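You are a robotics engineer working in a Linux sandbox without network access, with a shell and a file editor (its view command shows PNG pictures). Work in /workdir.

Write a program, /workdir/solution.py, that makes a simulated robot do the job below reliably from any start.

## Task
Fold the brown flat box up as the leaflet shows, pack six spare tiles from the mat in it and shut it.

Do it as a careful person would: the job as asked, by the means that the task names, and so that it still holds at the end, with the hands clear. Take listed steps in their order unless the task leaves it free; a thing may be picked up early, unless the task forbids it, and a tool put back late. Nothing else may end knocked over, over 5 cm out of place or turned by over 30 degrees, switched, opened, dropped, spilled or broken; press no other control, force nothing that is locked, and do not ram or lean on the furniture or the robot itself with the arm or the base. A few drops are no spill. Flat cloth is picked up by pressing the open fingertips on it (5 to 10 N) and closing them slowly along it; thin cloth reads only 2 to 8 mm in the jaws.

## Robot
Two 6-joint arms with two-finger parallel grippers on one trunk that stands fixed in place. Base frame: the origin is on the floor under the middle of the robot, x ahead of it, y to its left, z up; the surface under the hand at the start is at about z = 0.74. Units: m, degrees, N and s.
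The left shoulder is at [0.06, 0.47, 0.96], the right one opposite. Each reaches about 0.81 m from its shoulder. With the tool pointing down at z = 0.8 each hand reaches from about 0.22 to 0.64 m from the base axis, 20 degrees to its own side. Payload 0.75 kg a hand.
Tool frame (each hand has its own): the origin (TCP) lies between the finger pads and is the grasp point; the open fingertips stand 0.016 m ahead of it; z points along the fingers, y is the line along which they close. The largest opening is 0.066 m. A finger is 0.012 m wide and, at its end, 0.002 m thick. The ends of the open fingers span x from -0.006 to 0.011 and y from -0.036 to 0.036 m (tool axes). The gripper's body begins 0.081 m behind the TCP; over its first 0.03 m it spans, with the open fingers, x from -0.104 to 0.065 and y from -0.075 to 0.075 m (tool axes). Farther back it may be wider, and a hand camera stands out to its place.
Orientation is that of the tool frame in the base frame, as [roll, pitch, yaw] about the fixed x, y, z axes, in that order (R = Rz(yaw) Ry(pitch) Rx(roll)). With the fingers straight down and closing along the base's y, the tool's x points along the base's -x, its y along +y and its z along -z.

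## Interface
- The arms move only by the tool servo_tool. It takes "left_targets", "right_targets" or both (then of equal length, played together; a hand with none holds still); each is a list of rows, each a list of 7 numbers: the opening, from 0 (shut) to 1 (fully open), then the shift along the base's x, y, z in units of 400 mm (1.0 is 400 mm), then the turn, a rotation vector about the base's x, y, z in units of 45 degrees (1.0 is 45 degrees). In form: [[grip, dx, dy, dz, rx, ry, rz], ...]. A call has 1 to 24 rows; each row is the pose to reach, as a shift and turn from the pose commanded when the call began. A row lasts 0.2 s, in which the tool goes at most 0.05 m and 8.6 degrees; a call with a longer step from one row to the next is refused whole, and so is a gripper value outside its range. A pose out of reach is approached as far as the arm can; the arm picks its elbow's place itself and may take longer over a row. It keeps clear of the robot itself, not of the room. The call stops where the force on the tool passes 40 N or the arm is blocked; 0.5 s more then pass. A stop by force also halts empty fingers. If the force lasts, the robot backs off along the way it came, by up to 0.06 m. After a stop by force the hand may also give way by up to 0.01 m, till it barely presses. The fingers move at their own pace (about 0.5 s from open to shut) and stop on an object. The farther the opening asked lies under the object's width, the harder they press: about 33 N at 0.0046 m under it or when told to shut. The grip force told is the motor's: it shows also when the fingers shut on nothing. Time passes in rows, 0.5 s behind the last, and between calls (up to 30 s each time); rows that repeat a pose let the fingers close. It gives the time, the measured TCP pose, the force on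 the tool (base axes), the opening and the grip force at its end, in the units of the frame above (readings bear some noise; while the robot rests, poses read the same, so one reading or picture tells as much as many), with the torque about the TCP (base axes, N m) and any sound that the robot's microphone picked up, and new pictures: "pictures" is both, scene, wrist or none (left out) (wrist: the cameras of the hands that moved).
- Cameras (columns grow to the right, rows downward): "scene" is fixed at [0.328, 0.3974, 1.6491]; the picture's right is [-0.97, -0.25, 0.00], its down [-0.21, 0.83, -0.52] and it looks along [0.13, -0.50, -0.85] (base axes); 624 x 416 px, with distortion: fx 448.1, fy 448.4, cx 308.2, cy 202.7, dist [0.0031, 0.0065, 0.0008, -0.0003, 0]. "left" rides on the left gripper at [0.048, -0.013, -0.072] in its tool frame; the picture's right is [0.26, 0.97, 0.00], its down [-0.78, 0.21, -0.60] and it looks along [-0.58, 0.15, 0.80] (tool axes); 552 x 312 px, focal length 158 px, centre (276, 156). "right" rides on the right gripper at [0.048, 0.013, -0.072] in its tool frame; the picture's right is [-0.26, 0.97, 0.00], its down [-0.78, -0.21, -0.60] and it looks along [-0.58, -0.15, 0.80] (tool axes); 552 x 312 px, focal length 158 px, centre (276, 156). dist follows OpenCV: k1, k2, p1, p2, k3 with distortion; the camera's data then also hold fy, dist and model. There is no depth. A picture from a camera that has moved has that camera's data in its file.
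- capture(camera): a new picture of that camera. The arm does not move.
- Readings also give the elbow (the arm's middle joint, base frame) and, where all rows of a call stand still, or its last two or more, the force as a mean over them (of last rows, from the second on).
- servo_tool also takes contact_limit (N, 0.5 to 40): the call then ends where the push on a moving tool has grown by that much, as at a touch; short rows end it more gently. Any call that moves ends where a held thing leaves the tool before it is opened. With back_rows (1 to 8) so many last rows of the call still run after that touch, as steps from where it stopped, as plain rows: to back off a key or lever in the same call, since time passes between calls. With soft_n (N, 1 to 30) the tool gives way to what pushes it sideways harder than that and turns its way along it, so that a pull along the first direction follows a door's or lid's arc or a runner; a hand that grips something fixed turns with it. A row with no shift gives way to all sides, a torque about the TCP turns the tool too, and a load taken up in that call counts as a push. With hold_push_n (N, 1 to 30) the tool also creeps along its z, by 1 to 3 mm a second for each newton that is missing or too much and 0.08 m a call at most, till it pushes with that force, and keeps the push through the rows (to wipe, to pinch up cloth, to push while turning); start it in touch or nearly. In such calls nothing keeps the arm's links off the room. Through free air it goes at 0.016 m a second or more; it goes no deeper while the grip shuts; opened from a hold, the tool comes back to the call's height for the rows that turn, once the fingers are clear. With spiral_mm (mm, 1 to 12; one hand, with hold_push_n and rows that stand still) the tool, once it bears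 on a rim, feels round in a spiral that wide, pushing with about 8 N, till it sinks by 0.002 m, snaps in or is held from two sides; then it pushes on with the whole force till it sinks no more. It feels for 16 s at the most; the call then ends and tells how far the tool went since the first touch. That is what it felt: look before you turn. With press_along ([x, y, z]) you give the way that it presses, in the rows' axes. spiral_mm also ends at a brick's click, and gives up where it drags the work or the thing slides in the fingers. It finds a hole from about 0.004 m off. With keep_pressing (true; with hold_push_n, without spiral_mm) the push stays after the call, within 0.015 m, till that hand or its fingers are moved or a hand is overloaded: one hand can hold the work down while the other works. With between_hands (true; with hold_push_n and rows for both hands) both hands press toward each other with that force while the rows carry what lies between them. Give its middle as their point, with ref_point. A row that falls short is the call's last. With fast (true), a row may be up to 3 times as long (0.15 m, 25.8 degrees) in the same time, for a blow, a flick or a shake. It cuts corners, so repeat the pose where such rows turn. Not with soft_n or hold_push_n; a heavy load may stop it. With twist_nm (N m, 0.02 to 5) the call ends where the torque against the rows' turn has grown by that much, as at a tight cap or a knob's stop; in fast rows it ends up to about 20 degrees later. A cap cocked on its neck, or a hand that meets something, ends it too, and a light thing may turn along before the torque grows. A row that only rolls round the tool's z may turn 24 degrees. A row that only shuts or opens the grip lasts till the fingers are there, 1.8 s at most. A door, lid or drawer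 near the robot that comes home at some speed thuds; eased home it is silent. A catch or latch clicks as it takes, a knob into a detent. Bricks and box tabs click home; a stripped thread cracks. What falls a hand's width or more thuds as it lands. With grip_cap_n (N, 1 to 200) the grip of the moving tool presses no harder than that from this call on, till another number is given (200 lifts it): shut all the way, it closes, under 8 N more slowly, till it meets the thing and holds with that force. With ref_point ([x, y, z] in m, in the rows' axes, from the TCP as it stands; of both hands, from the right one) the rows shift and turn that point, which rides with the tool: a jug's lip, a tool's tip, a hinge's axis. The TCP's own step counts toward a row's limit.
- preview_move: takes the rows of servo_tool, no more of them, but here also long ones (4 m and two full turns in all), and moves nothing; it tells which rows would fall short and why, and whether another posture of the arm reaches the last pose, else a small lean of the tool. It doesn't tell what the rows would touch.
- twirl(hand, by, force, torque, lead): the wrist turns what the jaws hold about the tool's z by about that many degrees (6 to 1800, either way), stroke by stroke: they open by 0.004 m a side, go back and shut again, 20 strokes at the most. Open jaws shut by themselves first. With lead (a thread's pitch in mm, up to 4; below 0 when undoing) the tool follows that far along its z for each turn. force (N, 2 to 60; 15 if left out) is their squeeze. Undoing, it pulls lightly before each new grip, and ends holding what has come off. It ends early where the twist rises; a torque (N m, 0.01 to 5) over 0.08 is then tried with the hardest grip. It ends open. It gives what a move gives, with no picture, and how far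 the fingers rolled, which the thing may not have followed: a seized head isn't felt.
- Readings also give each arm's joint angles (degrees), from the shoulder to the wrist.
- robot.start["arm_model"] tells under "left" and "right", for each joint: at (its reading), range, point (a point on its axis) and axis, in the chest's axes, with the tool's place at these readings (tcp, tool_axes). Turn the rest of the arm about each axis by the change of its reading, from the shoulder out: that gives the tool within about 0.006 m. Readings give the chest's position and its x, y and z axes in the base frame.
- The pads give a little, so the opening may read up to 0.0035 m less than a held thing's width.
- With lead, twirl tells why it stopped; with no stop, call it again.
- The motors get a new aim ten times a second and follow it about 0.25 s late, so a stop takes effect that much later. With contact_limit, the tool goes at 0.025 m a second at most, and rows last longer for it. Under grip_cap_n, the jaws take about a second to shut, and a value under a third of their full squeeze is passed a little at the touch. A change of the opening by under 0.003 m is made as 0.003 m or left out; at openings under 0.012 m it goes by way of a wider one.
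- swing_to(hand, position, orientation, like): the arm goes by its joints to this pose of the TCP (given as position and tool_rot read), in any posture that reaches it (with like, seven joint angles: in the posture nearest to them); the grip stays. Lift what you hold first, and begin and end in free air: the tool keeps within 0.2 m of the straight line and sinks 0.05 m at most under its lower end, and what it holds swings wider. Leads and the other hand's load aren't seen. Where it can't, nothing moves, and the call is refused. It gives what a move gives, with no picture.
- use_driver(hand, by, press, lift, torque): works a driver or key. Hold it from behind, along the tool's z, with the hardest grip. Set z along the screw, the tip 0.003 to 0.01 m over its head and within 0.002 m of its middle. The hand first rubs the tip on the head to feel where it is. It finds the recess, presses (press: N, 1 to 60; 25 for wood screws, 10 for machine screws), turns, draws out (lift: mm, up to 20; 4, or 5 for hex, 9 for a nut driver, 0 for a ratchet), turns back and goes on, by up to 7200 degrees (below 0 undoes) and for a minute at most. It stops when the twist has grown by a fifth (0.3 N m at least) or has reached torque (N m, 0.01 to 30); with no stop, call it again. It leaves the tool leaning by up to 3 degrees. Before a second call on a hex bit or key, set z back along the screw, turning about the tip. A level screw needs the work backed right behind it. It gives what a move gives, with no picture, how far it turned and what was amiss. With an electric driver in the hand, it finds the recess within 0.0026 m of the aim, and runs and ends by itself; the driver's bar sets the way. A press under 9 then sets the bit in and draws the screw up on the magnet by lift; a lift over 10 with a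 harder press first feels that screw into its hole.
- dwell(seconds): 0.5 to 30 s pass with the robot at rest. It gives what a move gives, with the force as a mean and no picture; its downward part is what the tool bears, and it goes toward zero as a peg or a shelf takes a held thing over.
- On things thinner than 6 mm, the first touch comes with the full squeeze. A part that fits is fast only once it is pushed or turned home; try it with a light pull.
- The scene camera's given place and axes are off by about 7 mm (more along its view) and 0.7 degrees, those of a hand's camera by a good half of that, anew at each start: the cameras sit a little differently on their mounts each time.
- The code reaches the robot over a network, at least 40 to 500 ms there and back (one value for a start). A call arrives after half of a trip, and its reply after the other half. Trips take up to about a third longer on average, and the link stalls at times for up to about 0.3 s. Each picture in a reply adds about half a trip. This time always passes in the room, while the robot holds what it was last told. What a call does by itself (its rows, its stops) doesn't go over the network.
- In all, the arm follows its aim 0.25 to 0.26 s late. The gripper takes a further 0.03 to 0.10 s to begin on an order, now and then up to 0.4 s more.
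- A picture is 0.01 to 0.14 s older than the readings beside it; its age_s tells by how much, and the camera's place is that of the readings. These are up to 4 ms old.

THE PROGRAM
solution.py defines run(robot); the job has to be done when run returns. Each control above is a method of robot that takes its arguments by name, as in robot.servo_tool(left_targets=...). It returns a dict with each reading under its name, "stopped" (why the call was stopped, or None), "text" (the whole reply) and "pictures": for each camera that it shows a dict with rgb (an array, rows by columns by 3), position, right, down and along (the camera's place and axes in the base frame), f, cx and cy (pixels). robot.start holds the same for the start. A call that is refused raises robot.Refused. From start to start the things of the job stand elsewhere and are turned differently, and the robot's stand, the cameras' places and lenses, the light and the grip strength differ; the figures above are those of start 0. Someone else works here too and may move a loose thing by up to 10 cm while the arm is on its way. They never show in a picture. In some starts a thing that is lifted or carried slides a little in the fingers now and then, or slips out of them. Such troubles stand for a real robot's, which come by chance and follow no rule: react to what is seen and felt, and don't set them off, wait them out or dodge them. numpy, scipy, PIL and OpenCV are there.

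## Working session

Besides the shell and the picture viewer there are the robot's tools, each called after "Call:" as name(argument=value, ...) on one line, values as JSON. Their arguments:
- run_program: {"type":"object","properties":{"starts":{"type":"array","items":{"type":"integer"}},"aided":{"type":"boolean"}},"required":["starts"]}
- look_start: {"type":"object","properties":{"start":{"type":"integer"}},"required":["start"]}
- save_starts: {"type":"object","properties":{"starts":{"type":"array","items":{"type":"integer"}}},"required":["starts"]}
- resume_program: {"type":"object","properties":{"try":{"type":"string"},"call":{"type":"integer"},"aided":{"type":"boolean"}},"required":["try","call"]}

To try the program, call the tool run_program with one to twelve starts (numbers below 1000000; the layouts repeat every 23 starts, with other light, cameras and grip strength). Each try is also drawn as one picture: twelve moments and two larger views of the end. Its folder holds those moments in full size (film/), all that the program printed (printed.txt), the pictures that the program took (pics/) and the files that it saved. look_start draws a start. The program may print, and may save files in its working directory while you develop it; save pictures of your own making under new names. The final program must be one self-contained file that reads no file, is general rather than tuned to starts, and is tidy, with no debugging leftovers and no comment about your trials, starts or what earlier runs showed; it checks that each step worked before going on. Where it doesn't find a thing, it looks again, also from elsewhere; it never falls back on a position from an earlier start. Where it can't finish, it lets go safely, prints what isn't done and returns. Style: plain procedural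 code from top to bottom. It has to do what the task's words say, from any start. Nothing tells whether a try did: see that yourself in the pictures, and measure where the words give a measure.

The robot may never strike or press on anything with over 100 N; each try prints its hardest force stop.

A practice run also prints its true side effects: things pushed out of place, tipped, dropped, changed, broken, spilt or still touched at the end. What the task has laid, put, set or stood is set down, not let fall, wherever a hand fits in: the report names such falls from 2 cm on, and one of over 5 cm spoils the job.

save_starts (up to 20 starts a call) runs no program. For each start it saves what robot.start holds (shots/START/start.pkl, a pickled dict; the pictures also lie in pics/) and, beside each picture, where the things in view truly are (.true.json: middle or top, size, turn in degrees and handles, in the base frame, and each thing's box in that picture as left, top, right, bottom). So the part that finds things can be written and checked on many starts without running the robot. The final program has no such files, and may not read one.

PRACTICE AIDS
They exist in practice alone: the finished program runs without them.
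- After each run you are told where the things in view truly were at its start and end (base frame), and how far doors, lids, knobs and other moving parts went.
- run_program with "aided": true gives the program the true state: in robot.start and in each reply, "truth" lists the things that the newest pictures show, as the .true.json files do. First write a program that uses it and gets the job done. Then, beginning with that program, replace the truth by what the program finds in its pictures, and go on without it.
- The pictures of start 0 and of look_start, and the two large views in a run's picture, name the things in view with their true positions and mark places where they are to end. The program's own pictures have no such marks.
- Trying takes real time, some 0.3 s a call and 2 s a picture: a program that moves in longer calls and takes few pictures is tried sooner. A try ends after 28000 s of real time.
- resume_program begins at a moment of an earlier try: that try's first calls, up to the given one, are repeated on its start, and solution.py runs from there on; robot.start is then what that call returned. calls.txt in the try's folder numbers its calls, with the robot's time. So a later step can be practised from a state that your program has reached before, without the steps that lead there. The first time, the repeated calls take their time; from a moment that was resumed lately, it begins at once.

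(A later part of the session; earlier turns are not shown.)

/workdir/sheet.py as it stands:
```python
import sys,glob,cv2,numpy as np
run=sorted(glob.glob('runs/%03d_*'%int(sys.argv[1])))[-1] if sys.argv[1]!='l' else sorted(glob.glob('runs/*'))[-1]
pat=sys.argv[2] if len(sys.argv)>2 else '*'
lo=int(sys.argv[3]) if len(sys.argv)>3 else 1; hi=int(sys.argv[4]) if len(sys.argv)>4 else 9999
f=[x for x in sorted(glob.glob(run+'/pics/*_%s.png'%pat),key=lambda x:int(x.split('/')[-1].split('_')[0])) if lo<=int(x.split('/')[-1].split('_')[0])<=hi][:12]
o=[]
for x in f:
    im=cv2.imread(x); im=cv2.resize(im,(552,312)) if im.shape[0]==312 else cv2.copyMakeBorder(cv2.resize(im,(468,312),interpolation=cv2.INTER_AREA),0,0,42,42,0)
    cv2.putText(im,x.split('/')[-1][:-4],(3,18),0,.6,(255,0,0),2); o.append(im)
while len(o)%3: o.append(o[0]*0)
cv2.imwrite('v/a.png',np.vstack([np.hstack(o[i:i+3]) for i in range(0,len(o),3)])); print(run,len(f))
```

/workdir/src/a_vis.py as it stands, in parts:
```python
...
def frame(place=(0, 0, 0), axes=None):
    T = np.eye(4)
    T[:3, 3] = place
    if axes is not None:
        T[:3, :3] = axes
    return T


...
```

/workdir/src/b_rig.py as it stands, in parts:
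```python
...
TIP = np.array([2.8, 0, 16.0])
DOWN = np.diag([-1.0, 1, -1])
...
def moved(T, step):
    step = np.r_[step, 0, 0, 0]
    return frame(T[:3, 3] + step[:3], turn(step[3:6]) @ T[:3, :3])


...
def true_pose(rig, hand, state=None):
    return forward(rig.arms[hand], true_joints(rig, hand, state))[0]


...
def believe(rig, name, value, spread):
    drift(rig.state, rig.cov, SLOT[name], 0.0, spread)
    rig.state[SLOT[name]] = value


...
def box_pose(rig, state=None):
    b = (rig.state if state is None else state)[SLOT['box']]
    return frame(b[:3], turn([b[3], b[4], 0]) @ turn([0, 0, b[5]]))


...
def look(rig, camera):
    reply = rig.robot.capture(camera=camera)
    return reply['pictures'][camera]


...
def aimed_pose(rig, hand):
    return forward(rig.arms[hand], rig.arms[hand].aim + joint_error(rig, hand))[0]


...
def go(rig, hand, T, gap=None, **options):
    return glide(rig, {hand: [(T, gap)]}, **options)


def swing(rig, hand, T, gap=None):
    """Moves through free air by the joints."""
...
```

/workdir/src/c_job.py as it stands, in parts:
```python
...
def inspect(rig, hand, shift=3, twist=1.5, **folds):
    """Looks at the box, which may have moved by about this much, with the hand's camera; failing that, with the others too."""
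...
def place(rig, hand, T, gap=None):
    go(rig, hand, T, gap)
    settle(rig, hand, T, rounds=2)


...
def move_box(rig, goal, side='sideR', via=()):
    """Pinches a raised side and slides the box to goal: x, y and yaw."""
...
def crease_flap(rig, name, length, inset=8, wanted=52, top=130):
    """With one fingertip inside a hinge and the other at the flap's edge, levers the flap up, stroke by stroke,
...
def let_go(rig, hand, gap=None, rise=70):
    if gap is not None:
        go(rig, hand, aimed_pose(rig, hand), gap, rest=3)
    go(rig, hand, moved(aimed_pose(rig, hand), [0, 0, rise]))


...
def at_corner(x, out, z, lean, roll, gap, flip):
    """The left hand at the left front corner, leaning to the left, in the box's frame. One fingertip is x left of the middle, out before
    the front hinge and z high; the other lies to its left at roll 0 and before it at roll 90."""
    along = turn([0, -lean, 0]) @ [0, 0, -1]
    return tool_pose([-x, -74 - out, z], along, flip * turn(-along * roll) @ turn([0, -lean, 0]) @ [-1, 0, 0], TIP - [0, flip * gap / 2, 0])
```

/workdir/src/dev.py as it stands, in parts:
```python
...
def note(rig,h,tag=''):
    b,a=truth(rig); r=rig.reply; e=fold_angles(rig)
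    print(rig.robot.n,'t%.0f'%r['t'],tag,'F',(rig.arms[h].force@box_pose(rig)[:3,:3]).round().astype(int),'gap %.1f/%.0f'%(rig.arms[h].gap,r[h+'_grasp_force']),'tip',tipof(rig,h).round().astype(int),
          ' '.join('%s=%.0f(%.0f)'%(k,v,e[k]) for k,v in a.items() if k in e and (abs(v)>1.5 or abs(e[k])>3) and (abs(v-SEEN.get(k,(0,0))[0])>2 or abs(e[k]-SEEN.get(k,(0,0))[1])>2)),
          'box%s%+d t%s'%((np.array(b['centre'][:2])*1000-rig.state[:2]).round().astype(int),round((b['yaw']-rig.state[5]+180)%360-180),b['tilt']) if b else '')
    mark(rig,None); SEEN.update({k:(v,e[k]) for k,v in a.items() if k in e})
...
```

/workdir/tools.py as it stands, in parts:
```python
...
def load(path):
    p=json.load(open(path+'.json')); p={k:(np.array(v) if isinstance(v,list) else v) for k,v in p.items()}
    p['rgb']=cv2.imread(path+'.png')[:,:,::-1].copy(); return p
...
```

```bash
cd /workdir; cat src/c_job.py; cat src/dev.py; cat exp.py; cat mk.sh
```

```text
# ---------------------------------------------------------------- poses and looks
CAMERA_SIDE = (1, -1)


def tool_pose(point, z, y, at=TIP):
    z = unit(z)
    y = unit(np.asarray(y, float) - z * (z @ y))
    R = np.c_[np.cross(y, z), y, z]
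    return frame(np.asarray(point, float) - R @ at, R)


def hinge_frame(rig, name):
    """Origin on the middle of the hinge, x along the flap as it lies flat, z up from the panel that carries it."""
    parent, at, axis, _ = PANELS[name]
    out = np.array([-axis[1], axis[0], 0.0])
    return box_pose(rig) @ panel_frames(fold_angles(rig))[parent] @ frame([*at, 0], np.c_[out, np.cross([0, 0, 1], out), [0, 0, 1]])


def across(x, z, axis, flip, gap=0, y=0, skew=0):
    """A hand that closes across a hinge, in the hinge's frame: inner fingertip at x, y, z; at axis 90 upright, over 90 leaning inward."""
    a = np.radians(axis)
    closing = flip * np.array([-np.sin(a), 0, np.cos(a)])
    return tool_pose([x, y, z], turn(closing * flip * skew) @ [-np.cos(a), 0, -np.sin(a)], closing, TIP + [0, flip * gap / 2, 0])


def fingertip(rig, hand, side=0):
    return apply(true_pose(rig, hand), TIP + [0, side * rig.arms[hand].gap / 2, 0])


def angle_of(rig, name):
    return rig.state[SLOT[name]]


def set_after(angle):
    """Where a crease comes to rest after it has been bent this far."""
    return 0.585 * max(0, min(angle, 118) - 11.6)


def inspect(rig, hand, shift=3, twist=1.5, **folds):
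    """Looks at the box, which may have moved by about this much, with the hand's camera; failing that, with the others too."""
    doubt(rig, 'box', [shift, shift, 0, 0, 0, twist])
    for name, spread in folds.items():
        doubt(rig, name, spread)
    for camera in (hand, 'scene', hand):
        if observe(rig, camera) and camera == hand:
            return
        doubt(rig, 'box', [2 * shift, 2 * shift, 0, 0, 0, 2 * twist])
    raise Unfinished('the box was lost from sight')


def travel(rig, hand, T, gap=None, clear=75):
    """Goes to a pose by way of free air above the work."""
    now = aimed_pose(rig, hand)
    rise = [max(0, TABLE + clear - apply(P, [TIP + [0, 33, 0], TIP - [0, 33, 0]])[:, 2].min()) for P in (now, T)]
    if rise[0] > 3:
        go(rig, hand, moved(now, [0, 0, rise[0]]), pace=(25, 5))
    swing(rig, hand, moved(T, [0, 0, rise[1]]), gap)
    if rise[1] > 3:
        learn_trail(rig.arms[hand])
        go(rig, hand, T)
    settle(rig, hand, T, rounds=2)


def place(rig, hand, T, gap=None):
    go(rig, hand, T, gap)
    settle(rig, hand, T, rounds=2)


def easiest(rig, hand, options, path):
    return min(options, key=lambda option: strain(rig.arms[hand], path(option)))


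# ---------------------------------------------------------------- sliding the box
def carry_along(rig, before, after):
    """The box has gone along with a hand."""
    B = after @ np.linalg.inv(before) @ box_pose(rig)
    slot = SLOT['box']
    rig.state[slot[:2]] = B[:2, 3]
    rig.state[slot[5]] += rotvec(after[:3, :3] @ before[:3, :3].T)[2]


def flat_pose(spot):
    return frame([spot[0], spot[1], TABLE], turn([0, 0, spot[2]]))


def way_to(rig, goal):
    now = rig.state[SLOT['box']][[0, 1, 5]]
    way = np.array(goal, float) - now
    way[2] = (way[2] + 180) % 360 - 180
    return now, way


def drag_box(rig, goal):
    """Presses two fingertips on the base and drags the blank, unturned, till its middle is at goal."""
    for _ in range(4):
        now, way = way_to(rig, [*goal, 0])
        if np.linalg.norm(way[:2]) < 10:
            return
        grip = easiest(rig, 'right', [tool_pose([0, 0, THICK], [0, 0, -1], turn([0, 0, a]) @ [1, 0, 0]) for a in range(0, 360, 90)],
                       lambda G: [box_pose(rig) @ G, moved(box_pose(rig) @ G, [*way[:2], 0])])
        travel(rig, 'right', moved(box_pose(rig) @ grip, [0, 0, 70]), 66)
        inspect(rig, 'right')
        start, push = box_pose(rig) @ grip, {'right': ([0, 0, -10], TIP)}
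        place(rig, 'right', moved(start, [0, 0, 6]))
        go(rig, 'right', start, push=push, rest=1)
        before, end = true_pose(rig, 'right'), moved(start, [*way_to(rig, [*goal, 0])[1][:2], 0])
        go(rig, 'right', end, pace=(10, 4), push=push)
        carry_along(rig, before, true_pose(rig, 'right'))
        go(rig, 'right', moved(end, [0, 0, 70]))
        inspect(rig, 'right', 3 + 0.05 * np.linalg.norm(way[:2]), 3)
        note(rig, 'right', 'dragged')
    raise Unfinished('the blank would not slide to its place')


def move_box(rig, goal, side='sideR', via=()):
    """Pinches a raised side and slides the box to goal: x, y and yaw."""
    for _ in range(3):
        now, way = way_to(rig, goal)
        if np.linalg.norm(way[:2]) < 10 and abs(way[2]) < 4:
            return
        spots = [now + way_to(rig, spot)[1] for spot in (*via, goal)]
        grip = easiest(rig, 'right', [tool_pose([*PANELS[side][1], 15], [0, 0, -1], [flip, 0, 0]) for flip in CAMERA_SIDE],
                       lambda G: [flat_pose(spot) @ G for spot in (now, *spots)])
        travel(rig, 'right', moved(box_pose(rig) @ grip, [0, 0, 55]), 62)
        inspect(rig, 'right')
        place(rig, 'right', box_pose(rig) @ grip)
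        glide(rig, {'right': [(box_pose(rig) @ grip, gap) for gap in (45, 30, 15, 0)]}, rest=2, grip_cap_n=20)
        before, spots = true_pose(rig, 'right'), [way_to(rig, goal)[0]] + spots
        path = [a + (b - a) * part for a, b in zip(spots, spots[1:]) for part in np.linspace(0, 1, 2 + int(abs(b[2] - a[2]) / 15))[1:]]
        glide(rig, {'right': [(flat_pose(spot) @ grip, 0) for spot in path]}, pace=(10, 4))
        carry_along(rig, before, true_pose(rig, 'right'))
        end = flat_pose(path[-1]) @ grip
        glide(rig, {'right': [(end, 20), (end, 40), (end, 62), (end, 62), (moved(end, [0, 0, 55]), 62)]})
        inspect(rig, 'right', 5, 4, **{side: 3})
        note(rig, 'right', 'moved')
        via = ()
    raise Unfinished('the box would not slide to its place')


# ---------------------------------------------------------------- creases
def lever(rig, hinge, stance, keys, pace=(5, 3), **options):
    """With the right hand's inner fingertip pressing, goes through keys of (inset, axis, expected gap, opening asked)."""
    flip, skew = stance
    poses = [(hinge @ across(-inset, 1.5, axis, flip, gap, skew=skew * max(0, axis - 95) / 37), asked) for inset, axis, gap, asked in keys]
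    return glide(rig, {'right': poses}, pace=pace, rest=1, push={'right': ([0, 0, -8], TIP + [0, flip * rig.arms['right'].gap / 2, 0])}, **options)


def crease_flap(rig, name, length, inset=8, wanted=52, top=130):
    """With one fingertip inside a hinge and the other at the flap's edge, levers the flap up, stroke by stroke,
    till the jaws can shut on it and bend it past upright."""
    arm, home = rig.arms['right'], hinge_frame(rig, name)
    stance = easiest(rig, 'right', [(flip, skew) for skew in (0, 20, -20) for flip in CAMERA_SIDE],
                     lambda s: [home @ across(-inset, 0, axis, s[0], 40, skew=s[1] * (axis - 95) / 37) for axis in (95, top)])
    wide = min(FULL_GAP, length + inset + 8)
    pose = lambda z, axis=90: hinge_frame(rig, name) @ across(-inset, z, axis, stance[0], wide)
    travel(rig, 'right', pose(70), wide)
    inspect(rig, 'right')
    for _ in range(9):
        angle = angle_of(rig, name)
        if angle > wanted:
            return
        axis = 86.5 if angle < 7 else 90
        place(rig, 'right', pose(20, axis), wide)
        inspect(rig, 'right', 1, 0.5)
        place(rig, 'right', pose(7, axis))
        hinge, span = hinge_frame(rig, name), length * np.cos(np.radians(angle)) + inset
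        lever(rig, hinge, stance, [(inset, axis, wide, wide)], grip_cap_n=10)
        lever(rig, hinge, stance, [(inset, axis, span, span - 8), (inset, axis, span, 0)])
        note(rig, 'right', 'shut')
        if arm.gap < 0.7 * span:
            lever(rig, hinge, stance, [(inset, 90, inset + 2, 0), (inset, 126, inset, 0)])
        else:
            lever(rig, hinge, stance, [(inset, axis + 6, span, 0)], pace=(5, 0.7 if angle < 7 else 2), grip_cap_n=7)
            lever(rig, hinge, stance, [(inset, 110, span - 2, 0), (inset, top, span - 6, 0)])
        note(rig, 'right', 'top')
        reached = 0 if arm.gap < 1 else 116 if arm.gap < 0.45 * span else top - 2 - np.degrees(np.arcsin(min(1, (arm.gap + 1) / (length + 1))))
        lever(rig, hinge, stance, [(inset, 128, arm.gap, arm.gap), (inset, 122, wide, wide), (inset, 100, wide, wide)], pace=(4, 4))
        lever(rig, home, stance, [(inset / 2, 92, wide, wide)])
        before, believed = fingertip(rig, 'right', stance[0]), apply(hinge, [-inset / 2, 0, 0])
        rig.state[SLOT['box'][:2]] += (before - believed)[:2]
        go(rig, 'right', pose(50))
        believe(rig, name, max(angle, set_after(reached)), 10)
        inspect(rig, 'right', 4, 3, **({'inner': 5} if name == 'rim' else {}))
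        note(rig, 'right', 'rest')
    raise Unfinished('the %s would not take a crease' % name)


def crease_ear(rig, name):
    """Pinches an ear from above and rolls it in round its hinge."""
    sx, sy = (1 if name[-1] == 'R' else -1), (1 if name[0] == 'b' else -1)
    side = PANELS[name][0]
    pose = lambda roll, z, flip: (box_pose(rig) @ frame([sx * 101.5, sy * 70.7, z], turn([0, 0, sx * sy * roll]))
                                  @ tool_pose([0, sy * 26, 0], [0, 0, -1], [flip, 0, 0]))
    flip = easiest(rig, 'right', CAMERA_SIDE, lambda f: [pose(roll, 15, f) for roll in (0, 60, 122)])
    for _ in range(3):
        start = 0.8 * max(0, angle_of(rig, name))
        travel(rig, 'right', pose(start, 70, flip), 62)
        inspect(rig, 'right')
        place(rig, 'right', pose(start, 15, flip))
        glide(rig, {'right': [(pose(start, 15, flip), gap) for gap in (45, 30, 15, 0)]}, rest=2, grip_cap_n=15)
        note(rig, 'right', 'pinched')
        glide(rig, {'right': [(pose(roll, 14, flip), 0) for roll in np.linspace(start, 122, 9)[1:]]}, pace=(10, 7), rest=1)
        note(rig, 'right', 'rolled')
        glide(rig, {'right': [(pose(roll, 15, flip), gap) for roll, gap in ((100, 0), (80, 0), (62, 0), (62, 25), (62, 55))]}, pace=(10, 7), rest=1)
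        go(rig, 'right', pose(62, 75, flip))
        believe(rig, name, 58, 10)
        inspect(rig, 'right', 5, 3, **{side: 3})
        note(rig, 'right', 'rest')
        if angle_of(rig, name) > 48:
            return
    raise Unfinished('an ear would not take a crease')


# ---------------------------------------------------------------- the front wall
def hold_base(rig, spot=(0, 30)):
    """The right hand presses on the base, leaning away from the front. Returns its pose on the box."""
    lean = np.array([0, -0.6, -1])
    grip = easiest(rig, 'right', [tool_pose([*spot, THICK], lean, [0, flip, 0]) for flip in CAMERA_SIDE], lambda G: [box_pose(rig) @ G])
    travel(rig, 'right', moved(box_pose(rig) @ grip, [0, 0, 65]), 0)
    place(rig, 'right', moved(box_pose(rig) @ grip, [0, 0, 6]))
    go(rig, 'right', box_pose(rig) @ grip, push={'right': ([0, 0, -10], TIP)}, rest=1)
    return grip


def let_go(rig, hand, gap=None, rise=70):
    if gap is not None:
        go(rig, hand, aimed_pose(rig, hand), gap, rest=3)
    go(rig, hand, moved(aimed_pose(rig, hand), [0, 0, rise]))


def crease_front(rig):
    """While the right hand holds the base, the left pinches the raised inner wall and lifts the front wall by it,
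    then gets a finger under the front wall and pushes it upright."""
    lift = [(43.2 * np.cos(a) + 21 * np.cos(b), 43.2 * np.sin(a) + 21 * np.sin(b), np.degrees(b), 0)
            for a, b in np.radians([(0, 46), (20, 50), (40, 54), (58, 58)])]
    strokes = [([(70, 6, 46, 66), (60, 13, 46, 66), (60, 13, 46, 25), lift[0], lift[0]], None),
               (lift[1:], (-3, 0, 3)),
               ([(*lift[-1][:3], 30), (*lift[-1][:3], 66), (66, 28, 50, 66), (64, 7, 46, 66), (34, 7, 46, 66)], None),
               ([(16, 24, 48, 66), (3, 32, 50, 66), (-7, 33, 50, 66)], (-5, 0, 0)),
               ([(30, 24, 48, 66), (70, 28, 48, 66)], None)]
    pose = lambda x, z, axis, gap, stance: hinge_frame(rig, 'front') @ across(x, z, axis, stance[0], -gap, skew=stance[1])
    stance = easiest(rig, 'left', [(flip, skew) for skew in (0, 20, -20) for flip in (-1, 1)],
                     lambda s: [pose(*key, s) for keys, _ in strokes for key in keys])
    hold_base(rig)
    for _ in range(4):
        travel(rig, 'left', pose(95, 55, 50, 66, stance), FULL_GAP, clear=55)
        inspect(rig, 'left')
        note(rig, 'left', 'seen')
        if angle_of(rig, 'front') > 40:
            let_go(rig, 'right')
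            return
        place(rig, 'left', pose(104, 6, 46, 66, stance))
        for keys, force in strokes:
            push = {'left': (hinge_frame(rig, 'front')[:3, :3] @ force, TIP)} if force else {}
            glide(rig, {'left': [(pose(*key, stance), key[3]) for key in keys]}, pace=(6, 4), push=push, grip_cap_n=15, rest=2)
            look(rig, 'left'); note(rig, 'left', 'up')
        believe(rig, 'front', 48, 12)
        for name, spread in dict(inner=4, rim=12, fearL=8, fearR=8, sideL=5, sideR=5).items():
            doubt(rig, name, spread)
    raise Unfinished('the front wall would not rise')


def hold_side(rig):
    """The right hand takes the right side by its whole height, holds it upright and presses the base down."""
    grip = easiest(rig, 'right', [tool_pose([101.5, 0, THICK], [0, 0, -1], [flip, 0, 0]) for flip in CAMERA_SIDE], lambda G: [box_pose(rig) @ G])
    travel(rig, 'right', moved(box_pose(rig) @ grip, [0, 0, 67]), 62)
    inspect(rig, 'right')
    place(rig, 'right', moved(box_pose(rig) @ grip, [0, 0, 8]))
    glide(rig, {'right': [(moved(box_pose(rig) @ grip, [0, 0, 6]), gap) for gap in (45, 30, 15, 0)]}, rest=2, grip_cap_n=35)
    go(rig, 'right', true_pose(rig, 'right'), push={'right': ([0, 0, -10], TIP)}, rest=1)
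    believe(rig, 'sideR', 90, 2)


def at_corner(x, out, z, lean, roll, gap, flip):
    """The left hand at the left front corner, leaning to the left, in the box's frame. One fingertip is x left of the middle, out before
    the front hinge and z high; the other lies to its left at roll 0 and before it at roll 90."""
    along = turn([0, -lean, 0]) @ [0, 0, -1]
    return tool_pose([-x, -74 - out, z], along, flip * turn(-along * roll) @ turn([0, -lean, 0]) @ [-1, 0, 0], TIP - [0, flip * gap / 2, 0])


# ---- dev
import pickle
np.set_printoptions(precision=1,suppress=True,linewidth=170)
LOG=[]; RESUME=None
SHORT={'right side':'sideR','left side':'sideL','right front ear':'fearR','left front ear':'fearL','right back ear':'bearR','left back ear':'bearL','front wall':'front','wall top':'rim','inner wall':'inner','back wall':'back','lid':'lid','lid flap':'tuck','right lid wing':'wingR','left lid wing':'wingL'}
def truth(rig):
    T={t['name'].replace('brown flat box','').strip():t for t in rig.reply.get('truth',[])}
    return T.get(''),{SHORT.get(k,k):t['now'] for k,t in T.items() if 'now' in t}
def cheat(rig,s=2):
    b,a=truth(rig)
    believe(rig,'box',[b['centre'][0]*1000,b['centre'][1]*1000,740,0,0,b['yaw']],[s,s,.2,.03,.03,s/3])
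def tipof(rig,h,s=0):
    return apply(np.linalg.inv(box_pose(rig))@true_pose(rig,h),TIP+[0,s*rig.arms[h].gap/2,0])
def show(rig,h,tag=''):
    b,a=truth(rig); r=rig.reply
    print(rig.robot.n,tag,'F',rig.arms[h].force@box_pose(rig)[:3,:3],'gap %.1f/%.0f'%(rig.arms[h].gap,r[h+'_grasp_force']),'tips',tipof(rig,h,1),tipof(rig,h,-1),
          ' '.join('%s=%.0f'%(k,v) for k,v in a.items() if abs(v)>.6),
          ('box',(np.array(b['centre'])*1000-rig.state[:3]).round().tolist(),round((b['yaw']-rig.state[5]+180)%360-180),b['tilt']) if b else '')
class Spy:
    def __init__(s,robot): s.r=robot; s.start=robot.start; s.n=0; s.Refused=robot.Refused; s.rig=None
    def __getattr__(s,name):
        def f(**k):
            r=getattr(s.r,name)(**k); s.n+=1
            ex=[l for l in r['text'].split('\n') if not l.startswith(('left_','right_','chest','t:','left joints','right joints','stops so'))]
            if ex and name!='capture': print('  call',s.n,' | '.join(ex)[:260])
            g=s.rig
            LOG.append(dict(n=s.n,name=name,k=k,r=r,state=g.state.copy(),cov=g.cov.astype(np.float32) if r.get('pictures') else None,arms={h:dict(command=a.command,aim=a.aim,lag=a.lag,trail=a.trail.copy(),grip=a.grip) for h,a in g.arms.items()}))
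            return r
        return f
def observe(rig,cam,least=.35):
    p=look(rig,cam); rig.reply={**rig.reply,'truth':LOG[-1]['r'].get('truth',[])}; f=see_box(rig,cam,p,least); LOG[-1]['after']=rig.state.copy(); LOG[-1]['fit']=f and (f['used'],f['quality'])
    LOG[-1]['truth']=truth(rig)
    if FIX:
        b,a=truth(rig)
        for k,v in a.items():
            if k in SLOT and abs(v-rig.state[SLOT[k]])>7 and rig.cov[SLOT[k],SLOT[k]]>.05: print('   FIX',rig.robot.n,k,round(v),round(rig.state[SLOT[k]])); believe(rig,k,v,3)
        if b and (np.linalg.norm(np.array(b['centre'][:2])*1000-rig.state[:2])>12 or abs((b['yaw']-rig.state[5]+180)%360-180)>5): print('   FIX box',rig.robot.n); cheat(rig); return True
    return f
FIX=True
def run(robot):
    spy=Spy(robot)
    if RESUME:
        import glob
        rig=pickle.load(open(glob.glob('/workdir/runs/%s*/mark%d.pkl'%RESUME)[0],'rb')); rig.robot=spy; spy.n=RESUME[1]
    else: rig=set_up(spy)
    spy.rig=rig
    try: experiment(rig)
    except Unfinished as e: print('UNFINISHED',e)
    finally: mark(rig,'end'); pickle.dump((robot.start,LOG,rig.state,rig.cov),open('log.pkl','wb'))
def lean(azim,tilt,roll=0): return turn([0,0,azim])@turn([0,-tilt,0])@DOWN@turn([0,0,roll])
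def pose(point,z,y,at=TIP):
    z=unit(z); y=unit(np.asarray(y,float)-z*(z@y)); R=np.c_[np.cross(y,z),y,z]
    return frame(np.asarray(point,float)-R@at,R)
def hinge(rig,name):
    """frame: origin on the hinge's middle, x out along the flap when flat, z up, in the world"""
    parent,at,axis,_=PANELS[name]; out=np.array([-axis[1],axis[0],0.])
    return box_pose(rig)@panel_frames(fold_angles(rig))[parent]@frame([*at,0],np.c_[out,np.cross([0,0,1],out),[0,0,1]])
def hp(x,z,axis,flip,gap=0,y=0):
    """hand in hinge frame; axis = angle of the hand's back from the flat flap's direction; tip at gap/2 toward the inside"""
    a=np.radians(axis); return pose([x,y,z],[-np.cos(a),0,-np.sin(a)],flip*np.array([-np.sin(a),0,np.cos(a)]),TIP+[0,flip*gap/2,0])
def mark(rig,tag=''):
    r=rig.robot; rig.robot=None; pickle.dump(rig,open('mark%d.pkl'%r.n,'wb')); rig.robot=r; tag is None or print('MARK',r.n,tag)
def note(rig,h,tag=''):
    b,a=truth(rig); r=rig.reply; e=fold_angles(rig)
    print(rig.robot.n,'t%.0f'%r['t'],tag,'F',(rig.arms[h].force@box_pose(rig)[:3,:3]).round().astype(int),'gap %.1f/%.0f'%(rig.arms[h].gap,r[h+'_grasp_force']),'tip',tipof(rig,h).round().astype(int),
          ' '.join('%s=%.0f(%.0f)'%(k,v,e[k]) for k,v in a.items() if k in e and (abs(v)>1.5 or abs(e[k])>3) and (abs(v-SEEN.get(k,(0,0))[0])>2 or abs(e[k]-SEEN.get(k,(0,0))[1])>2)),
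          'box%s%+d t%s'%((np.array(b['centre'][:2])*1000-rig.state[:2]).round().astype(int),round((b['yaw']-rig.state[5]+180)%360-180),b['tilt']) if b else '')
    mark(rig,None); SEEN.update({k:(v,e[k]) for k,v in a.items() if k in e})
SEEN={}
def begin(rig):
    cheat(rig)
    for k in HANDS: see_fingers(rig,k,rig.robot.start['pictures'][k])
    swing(rig,'left',frame([300,300,1000],DOWN))
RESUME=('040',309)
def experiment(rig):
    h='left'; f=1
    def U(*k): return box_pose(rig)@at_corner(*k,f)
    def st(k,F=None,**o):
        go(rig,h,U(*k),k[-1],pace=(5,6),grip_cap_n=60,push={h:(box_pose(rig)[:3,:3]@F,TIP)} if F else {},**o); p=look(rig,'left'); note(rig,h,str(k[:3]))
    st((60,-35,32,26,90,50),(0,0,-4))
    st((60,-31,20,26,90,44),(0,0,-6))
    st((60,-22,15,26,90,30))
    st((60,-10,17,26,90,13))
    st((60,-3,17,26,90,0),rest=3)
    st((60,-3,14,26,90,0),(0,0,-10),rest=3)
    st((60,-25,17,26,90,44),rest=3)
    st((60,-25,70,26,90,44),rest=3)
cd /workdir; cat src/[a-z]_*.py src/dev.py ${1:-exp.py} > solution.py; python3 -c "import solution"
```

```bash
cd /workdir; cat > exp.py <<'E'
RESUME=('040',309)
def experiment(rig):
    h='left'; f=1
    def U(*k): return box_pose(rig)@at_corner(*k,f)
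    def st(k,F=None,**o):
        go(rig,h,U(*k),k[-1],pace=(5,6),grip_cap_n=60,push={h:(box_pose(rig)[:3,:3]@F,TIP)} if F else {},**o); note(rig,h,str(k[:3]))
    st((60,-35,32,26,90,50),(0,0,-4))
    st((60,-38,18,26,90,52),(0,0,-6))
    st((60,-36,6,26,90,50),(0,0,-4)); look(rig,h)
    st((60,-22,6,26,90,30))
    st((60,-10,6,26,90,13))
    st((60,-3,6,26,90,0),rest=3); look(rig,h); note(rig,h)
    st((60,-3,6,26,90,0),(0,-8,0),rest=3); look(rig,h)
    st((60,-25,8,26,90,44),rest=3)
    st((60,-25,70,26,90,44),rest=3); look(rig,h); note(rig,h)
E
sh mk.sh
```

```text
(no output)
```

Call:
resume_program(try="040_start14", call=309, aided=true)

```text
start 14: the program ran to its end; ended at 632 s after 13 calls; force stops 0; side effects: tile box right side is still touched; picture: runs/042_start14/film.png
truly, at the start (base frame, m): brown flat box middle [0.416, -0.17, 0.741], turned -175.0 degrees; spare tile middle [0.389, 0.31, 0.757], turned 162.0 degrees; brown flat box inside top [0.416, -0.172, 0.743], turned -175.0 degrees; spare tile middle [0.434, 0.126, 0.757], turned 165.0 degrees; spare tile middle [0.352, 0.144, 0.757], turned 163.0 degrees; spare tile middle [0.452, 0.209, 0.757], turned 170.0 degrees; spare tile middle [0.37, 0.227, 0.757], turned 175.0 degrees; spare tile middle [0.471, 0.292, 0.757], turned 172.0 degrees; mat middle [0.411, 0.218, 0.744], turned 168.0 degrees; brown flat box right front ear middle [0.285, -0.084, 0.741], turned to -0.0 degrees (shut 90.0, open 0.0); brown flat box right side middle [0.293, -0.181, 0.741], turned to 0.0 degrees (shut 90.0, open 0.0); brown flat box wall top middle [0.405, -0.05, 0.741], turned to -0.0 degrees (shut 90.0, open 0.0); brown flat box front wall middle [0.407, -0.075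, 0.741], turned to -0.0 degrees (shut 90.0, open 0.0); brown flat box inner wall middle [0.403, -0.026, 0.741], turned to 0.0 degrees (shut 90.0, open 0.0); brown flat box right back ear middle [0.302, -0.276, 0.741], turned to 0.0 degrees (shut 90.0, open 0.0); brown flat box back wall middle [0.424, -0.265, 0.741], turned to -0.0 degrees (shut 90.0, open 0.0)
truly, at the end (base frame, m): brown flat box middle [0.346, -0.151, 0.742], turned -101.0 degrees; spare tile middle [0.389, 0.31, 0.757], turned 162.0 degrees; brown flat box inside top [0.347, -0.152, 0.743], turned -101.0 degrees; spare tile middle [0.434, 0.126, 0.757], turned 165.0 degrees; spare tile middle [0.352, 0.144, 0.757], turned 163.0 degrees; spare tile middle [0.452, 0.209, 0.757], turned 170.0 degrees; spare tile middle [0.37, 0.227, 0.757], turned 175.0 degrees; spare tile middle [0.471, 0.292, 0.757], turned 172.0 degrees; brown flat box right side middle [0.327, -0.251, 0.763], turned to 89.5 degrees (shut 90.0, open 0.0); brown flat box wall top middle [0.276, -0.138, 0.785], turned to 79.4 degrees (shut 90.0, open 0.0); brown flat box right back ear middle [0.413, -0.246, 0.763], turned to 59.0 degrees (shut 90.0, open 0.0); brown flat box left side middle [0.364, -0.051, 0.763], turned to 88.4 degrees (shut 90.0, open 0.0); brown flat box inner wall middle [0.28, -0.139, 0.765], turned to 99.5 degrees (shut 90.0, open 0.0); brown flat box front wall middle [0.273, -0.138, 0.763], turned to 89.4 degrees (shut 90.0, open 0.0); brown flat box back wall middle [0.44, -0.169, 0.742], turned to -0.0 degrees (shut 90.0, open 0.0); brown flat box left back ear middle [0.443, -0.087, 0.763], turned to 57.6 degrees (shut 90.0, open 0.0)
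truly, parts that move: brown flat box right front ear turns from 90 (shut) to 0 (open) degrees: -0 at the start, -0 to -0 on the way, -0 at the end; brown flat box right side turns from 90 (shut) to 0 (open) degrees: 0 at the start, 0 to 90 on the way, 89.5 at the end; brown flat box wall top turns from 90 (shut) to 0 (open) degrees: -0 at the start, -0 to 96.9 on the way, 79.4 at the end; brown flat box front wall turns from 90 (shut) to 0 (open) degrees: -0 at the start, -0 to 90 on the way, 89.4 at the end; brown flat box inner wall turns from 90 (shut) to 0 (open) degrees: 0 at the start, 0 to 109.6 on the way, 99.5 at the end; brown flat box right back ear turns from 90 (shut) to 0 (open) degrees: 0 at the start, 0 to 59.1 on the way, 59 at the end; brown flat box back wall turns from 90 (shut) to 0 (open) degrees: -0 at the start, -0 to -0 on the way, -0 at the end; brown flat box left side turns from 90 (shut) to 0 (open) degrees: 90 at the start, 88 to 90 on the way, 88.4 at the end
310 t614 (60, -35, 32) F [-6 -4  4] gap 50.1/0 tip [-66 -64  22] sideR=90(91) sideL=90(59) rim=97(19) inner=34(1) front=89(44) bearR=59(60) bearL=58(57) box[-2 -2]+0 t0
311 t616 (60, -38, 18) F [-1 -2 10] gap 53.4/0 tip [-62 -60  16] inner=30(1) box[-2 -2]+0 t0
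312 t617 (60, -36, 6) F [ 0  0 12] gap 50.8/2 tip [-59 -58  14]  box[-2 -2]+0 t0
314 t619 (60, -22, 6) F [ 4  8 -1] gap 44.4/24 tip [-59 -59  13] inner=33(1) rim=91(19) box[-4 -1]+1 t0
315 t620 (60, -10, 6) F [ 7 10 -1] gap 44.4/23 tip [-59 -61  14]  box[-5  0]+1 t0
316 t622 (60, -3, 6) F [ 7 10 -2] gap 44.2/24 tip [-59 -62  14]  box[-6  0]+1 t0
317 t622  F [ 7 10 -2] gap 44.2/24 tip [-59 -62  14]  box[-6  0]+1 t0
  call 318 stopped in row 4 (left hand): the held thing left the tool; the commanded pose is now the measured one
318 t624 (60, -3, 6) F [-1  0 -1] gap 12.0/21 tip [-54 -84  11] inner=106(1) front=90(44) rim=70(19) box[-10   0]+3 t0
320 t627 (60, -25, 8) F [3 0 0] gap 43.7/0 tip [-57 -73  12] inner=101(1) rim=78(19) box[-8  0]+1 t0
321 t631 (60, -25, 70) F [ 0 -1 -2] gap 43.9/0 tip [-54 -64  87]  box[-7  0]+1 t0
322 t631  F [ 0 -1 -2] gap 43.9/0 tip [-54 -64  87]  box[-7  0]+1 t0
MARK 322 end
```

```bash
cd /workdir; python3 - <<'E'
import pickle
s,L,_,_=pickle.load(open('runs/042_start14/log.pkl','rb'))
for e in L:
    if e['n'] in (318,320): print(e['n'], e['r']['text'][:1500]); print()
E
ls runs/042_start14/pics; python3 sheet.py l left 2>&1 | tail -1
```

```text
318 t: 624.2
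left_position: [0.2855, -0.069, 0.7617]
left_tool_rot: [178.7, -25.5, -104.4]
left_force: [0.3, 0.5, -0.7]
left_mean force: [5.56, -2.95, 1.16]
left_ft_torque: [-0.06, -0.16, 0.14]
left_finger_gap: 0.012
left_grasp_force: 21.0
left_joint angles: [61.2, 50.5, 0.0, 72.3, 27.6, 42.3, 118.2]
left_elbow: [0.1902, 0.234, 1.1049]
right_position: [0.3209, -0.2518, 0.7629]
right_tool_rot: [-179.3, 0.0, -8.8]
right_force: [0.1, -3.7, 0.6]
right_mean force: [-0.83, 0.85, 19.15]
right_ft_torque: [0.09, 0.07, -0.02]
right_finger_gap: 0.0021
right_grasp_force: 23.8
right_joint angles: [39.6, 23.1, 0.0, 123.4, 0.9, 33.0, -132.3]
right_elbow: [0.1931, -0.3599, 1.2129]
left joints allow a turn about the tool's z of: [290.0, -50.0]
chest position: [0.0001, 0.0, 0.9601]
chest axes: [[1.0, 0.0, 0.0001], [0.0, 1.0, 0.0], [-0.0001, 0.0, 1.0]]
stopped in row 4 (left hand): the held thing left the tool; the commanded pose is now the measured one

320 t: 626.9
left_position: [0.2968, -0.0681, 0.7621]
left_tool_rot: [-179.6, -25.5, -103.8]
left_force: [-0.3, -3.4, 0.0]
left_mean force: [0.15, -3.6, 0.2]
left_ft_torque: [0.1, 0.05, -0.11]
left_finger_gap: 0.0437
left_grasp_force: 0.1
left_joint angles: [60.6, 50.5, 0.0, 72.4, 26.4, 40.7, 119.1]
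left_elbow: [0.1921, 0.235, 1.105]
right_position: [0.3211, -0.2515, 0.763]
right_tool_rot: [-179.2, 0.1, -9.1]
right_force: [-0.2, 0.3, 0.1]
right_mean force: [-0.51, 0.47, 0.75]
right_ft_torque: [0.05, 0.03, 0.02]
right_finger_gap: 0.0021
right_grasp_force: 24.6
right_joint angles: [39.6, 23.1, 0.0, 123.3, 1.0, 33.0, -132.2]
right_elbow: [0.1931, -0.3599, 1.2129]
left joints allow a turn about the tool's z of: [290.0, -50.0]
chest position: [0.0002, 0.0, 0.9601]
chest axes: [[1.0, 0.0, 0.0], [0.0, 1.0, 0.0], [0.0, 0.0, 1.0]]

360_left.json
360_left.png
364_left.json
364_left.png
368_left.json
368_left.png
370_left.json
370_left.png
373_left.json
373_left.png
runs/042_start14 5
```

View /workdir/v/a.png

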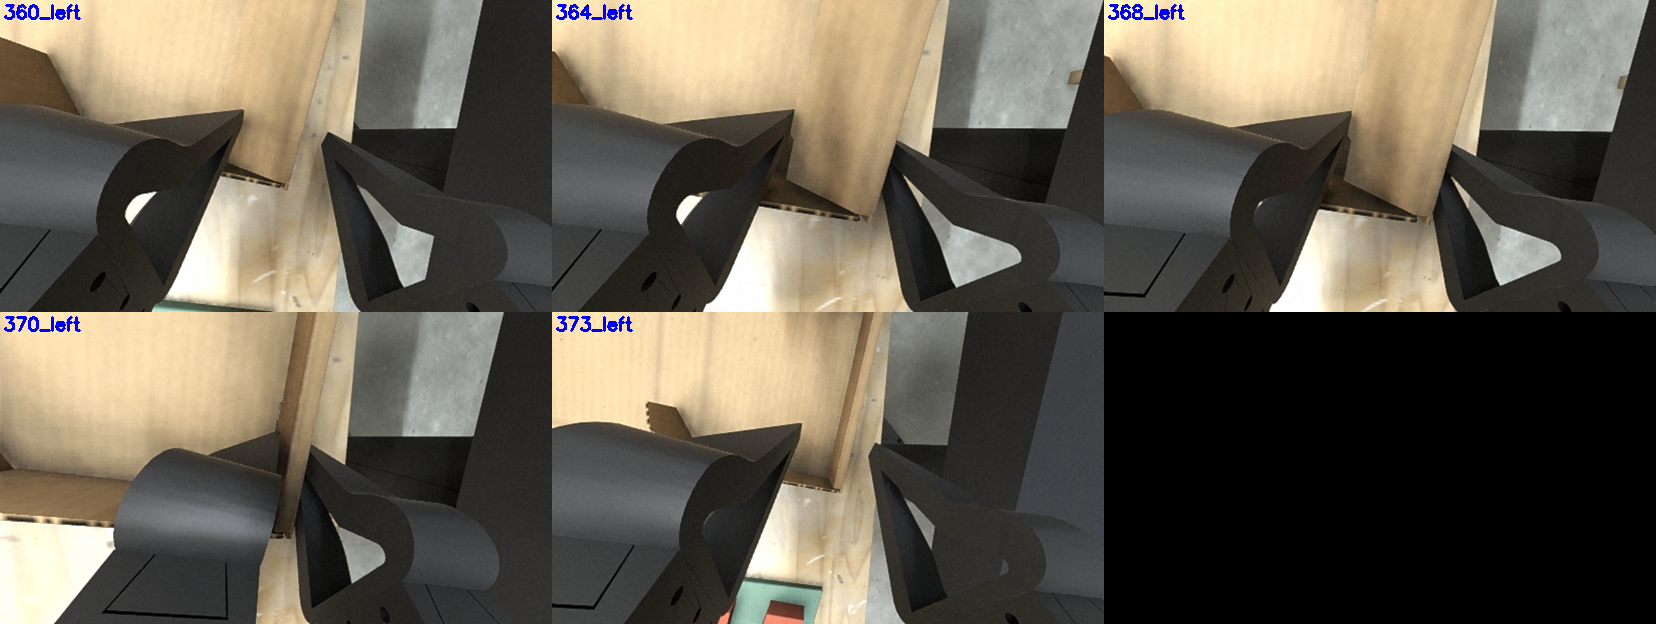

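```bash
cd /workdir; python3 - <<'E'
import pickle
s,L,_,_=pickle.load(open('runs/042_start14/log.pkl','rb'))
for t in L[-1]['r']['truth']:
    if 'wall' in t['name'] or t['name'].endswith('box'): print(t)
for e in L:
    if 'sound' in e['r']['text'] or 'click' in e['r']['text']: print(e['n'])
print([k for k in L[-2]['r']])
E
cat > exp.py <<'E'
RESUME=('042',322)
def experiment(rig):
    h='left'; f=1
    def U(*k): return box_pose(rig)@at_corner(*k,f)
    def st(k,F=None,**o):
        go(rig,h,U(*k),k[-1],pace=(5,6),grip_cap_n=60,push={h:(box_pose(rig)[:3,:3]@F,TIP)} if F else {},**o); note(rig,h,str(k[:3]))
    for k,v in dict(sideL=89,rim=80,inner=99,front=90,fearL=90,fearR=90).items(): believe(rig,k,v,2)
    inspect(rig,h,6,2); note(rig,h)
    place(rig,h,U(30,-4,60,26,90,0),0)
    st((30,-4,46,26,90,0),(0,0,-6),rest=2)
    st((30,-4,45,26,90,0),(0,0,-14),rest=2); look(rig,h); note(rig,h)
    st((30,-4,45,26,90,0),(0,0,-24),rest=2)
    st((30,-4,70,26,90,0),rest=3); look(rig,h); note(rig,h)
E
sh mk.sh
```

```text
{'name': 'brown flat box', 'centre': [0.346, -0.152, 0.742], 'size': [0.203, 0.148, 0.003], 'yaw': -101.0, 'tilt': 0, 'foot_top_z': [0.74, 0.743]}
{'name': 'brown flat box wall top', 'centre': [0.276, -0.138, 0.785], 'moves': 'turns', 'axis': [0.18, 0.98, 0.0], 'pivot': [0.272, -0.138, 0.785], 'now': 79.3, 'shut_open': [90.0, 0.0]}
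{'name': 'brown flat box inner wall', 'centre': [0.28, -0.139, 0.765], 'handles': [[0.28, -0.139, 0.752]], 'moves': 'turns', 'axis': [0.18, 0.98, 0.0], 'pivot': [0.279, -0.139, 0.786], 'now': 99.6, 'shut_open': [90.0, 0.0]}
{'name': 'brown flat box front wall', 'centre': [0.273, -0.138, 0.763], 'moves': 'turns', 'axis': [0.18, 0.98, 0.0], 'pivot': [0.273, -0.138, 0.742], 'now': 89.4, 'shut_open': [90.0, 0.0]}
{'name': 'brown flat box back wall', 'centre': [0.44, -0.169, 0.742], 'moves': 'turns', 'axis': [-0.18, -0.98, 0.0], 'pivot': [0.418, -0.165, 0.742], 'now': -0.0, 'shut_open': [90.0, 0.0]}
['stopped', 'text', 't', 'left_position', 'left_tool_rot', 'left_force', 'left_mean force', 'left_ft_torque', 'left_finger_gap', 'left_grasp_force', 'left_joint angles', 'left_elbow', 'right_position', 'right_tool_rot', 'right_force', 'right_mean force', 'right_ft_torque', 'right_finger_gap', 'right_grasp_force', 'right_joint angles', 'right_elbow', "left joints allow a turn about the tool's z of", 'chest position', 'chest axes', 'truth', 'pictures']
```

Call:
resume_program(try="042_start14", call=322, aided=true)

```text
start 14: the program ran to its end; ended at 645 s after 10 calls; force stops 0; side effects: tile box right side is still touched; picture: runs/043_start14/film.png
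truly, at the start (base frame, m): brown flat box middle [0.416, -0.17, 0.741], turned -175.0 degrees; spare tile middle [0.389, 0.31, 0.757], turned 162.0 degrees; brown flat box inside top [0.416, -0.172, 0.743], turned -175.0 degrees; spare tile middle [0.434, 0.126, 0.757], turned 165.0 degrees; spare tile middle [0.352, 0.144, 0.757], turned 163.0 degrees; spare tile middle [0.452, 0.209, 0.757], turned 170.0 degrees; spare tile middle [0.37, 0.227, 0.757], turned 175.0 degrees; spare tile middle [0.471, 0.292, 0.757], turned 172.0 degrees; mat middle [0.411, 0.218, 0.744], turned 168.0 degrees; brown flat box right front ear middle [0.285, -0.084, 0.741], turned to -0.0 degrees (shut 90.0, open 0.0); brown flat box right side middle [0.293, -0.181, 0.741], turned to 0.0 degrees (shut 90.0, open 0.0); brown flat box wall top middle [0.405, -0.05, 0.741], turned to -0.0 degrees (shut 90.0, open 0.0); brown flat box front wall middle [0.407, -0.075, 0.741], turned to -0.0 degrees (shut 90.0, open 0.0); brown flat box inner wall middle [0.403, -0.026, 0.741], turned to 0.0 degrees (shut 90.0, open 0.0); brown flat box right back ear middle [0.302, -0.276, 0.741], turned to 0.0 degrees (shut 90.0, open 0.0); brown flat box back wall middle [0.424, -0.265, 0.741], turned to -0.0 degrees (shut 90.0, open 0.0)
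truly, at the end (base frame, m): brown flat box middle [0.345, -0.15, 0.742], turned -100.0 degrees; spare tile middle [0.389, 0.31, 0.757], turned 162.0 degrees; brown flat box inside top [0.346, -0.151, 0.743], turned -100.0 degrees; spare tile middle [0.434, 0.126, 0.757], turned 165.0 degrees; spare tile middle [0.352, 0.144, 0.757], turned 163.0 degrees; spare tile middle [0.452, 0.209, 0.757], turned 170.0 degrees; spare tile middle [0.37, 0.227, 0.757], turned 175.0 degrees; spare tile middle [0.471, 0.292, 0.757], turned 172.0 degrees; brown flat box right side middle [0.327, -0.251, 0.763], turned to 89.5 degrees (shut 90.0, open 0.0); brown flat box wall top middle [0.275, -0.138, 0.785], turned to 90.8 degrees (shut 90.0, open 0.0); brown flat box inner wall middle [0.279, -0.139, 0.763], turned to 88.3 degrees (shut 90.0, open 0.0); brown flat box front wall middle [0.271, -0.137, 0.763], turned to 89.3 degrees (shut 90.0, open 0.0); brown flat box right back ear middle [0.412, -0.245, 0.764], turned to 59.0 degrees (shut 90.0, open 0.0); brown flat box left side middle [0.363, -0.05, 0.763], turned to 89.1 degrees (shut 90.0, open 0.0); brown flat box back wall middle [0.439, -0.167, 0.742], turned to -0.2 degrees (shut 90.0, open 0.0); brown flat box left back ear middle [0.441, -0.085, 0.764], turned to 57.6 degrees (shut 90.0, open 0.0)
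truly, parts that move: brown flat box right front ear turns from 90 (shut) to 0 (open) degrees: -0 at the start, -0 to -0 on the way, -0 at the end; brown flat box right side turns from 90 (shut) to 0 (open) degrees: 0 at the start, 0 to 90 on the way, 89.5 at the end; brown flat box wall top turns from 90 (shut) to 0 (open) degrees: -0 at the start, -0 to 96.9 on the way, 90.8 at the end; brown flat box front wall turns from 90 (shut) to 0 (open) degrees: -0 at the start, -0 to 90 on the way, 89.3 at the end; brown flat box inner wall turns from 90 (shut) to 0 (open) degrees: 0 at the start, 0 to 109.6 on the way, 88.3 at the end; brown flat box right back ear turns from 90 (shut) to 0 (open) degrees: 0 at the start, 0 to 59.1 on the way, 59 at the end; brown flat box back wall turns from 90 (shut) to 0 (open) degrees: -0 at the start, -0.3 to -0 on the way, -0.2 at the end; brown flat box left side turns from 90 (shut) to 0 (open) degrees: 90 at the start, 88 to 90 on the way, 89.1 at the end
323 t631  F [ 0 -1 -2] gap 43.9/0 tip [-56 -60  93] sideR=90(91) rim=79(80) bearR=59(60) sideL=88(91) inner=100(99) front=89(96) bearL=58(57) box[-6  3]+0 t0
  call 327 heard: click, click
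327 t638 (30, -4, 46) F [-2  1  7] gap 0.0/18 tip [-36 -68  40]  box[-6  3]+1 t0
328 t640 (30, -4, 45) F [-2  1 15] gap 0.0/17 tip [-37 -66  37] rim=84(80) inner=95(99) box[-6  3]+1 t0
329 t640  F [-2  1 15] gap 0.0/17 tip [-37 -66  37]  box[-6  3]+1 t0
330 t642 (30, -4, 45) F [ 1  2 22] gap 0.0/17 tip [-39 -65  35] rim=90(80) inner=89(99) box[-7  3]+1 t0
331 t644 (30, -4, 70) F [-1 -1 -2] gap 0.0/17 tip [-30 -65  72]  box[-7  4]+1 t0
332 t644  F [-1 -1 -2] gap 0.0/17 tip [-30 -65  72]  box[-7  4]+1 t0
MARK 332 end
```

```bash
cd /workdir
cat > exp.py <<'E'
RESUME=('043',332)
def experiment(rig):
    for k,v in dict(sideL=89.5,sideR=89.5,rim=90,inner=89,front=89.5,fearL=90,fearR=90).items(): believe(rig,k,v,.01)
    go(rig,'left',moved(aimed_pose(rig,'left'),[0,20,60]))
    swing(rig,'left',frame([300,250,950],DOWN),66)
    go(rig,'right',true_pose(rig,'right'))
    let_go(rig,'right',62,70)
    inspect(rig,'right',6,3)
    move_box(rig,(400,-160,200))
    crease_flap(rig,'wingR',33)
    crease_flap(rig,'wingL',33)
    crease_flap(rig,'tuck',34)
E
sh mk.sh
```

```text
(no output)
```

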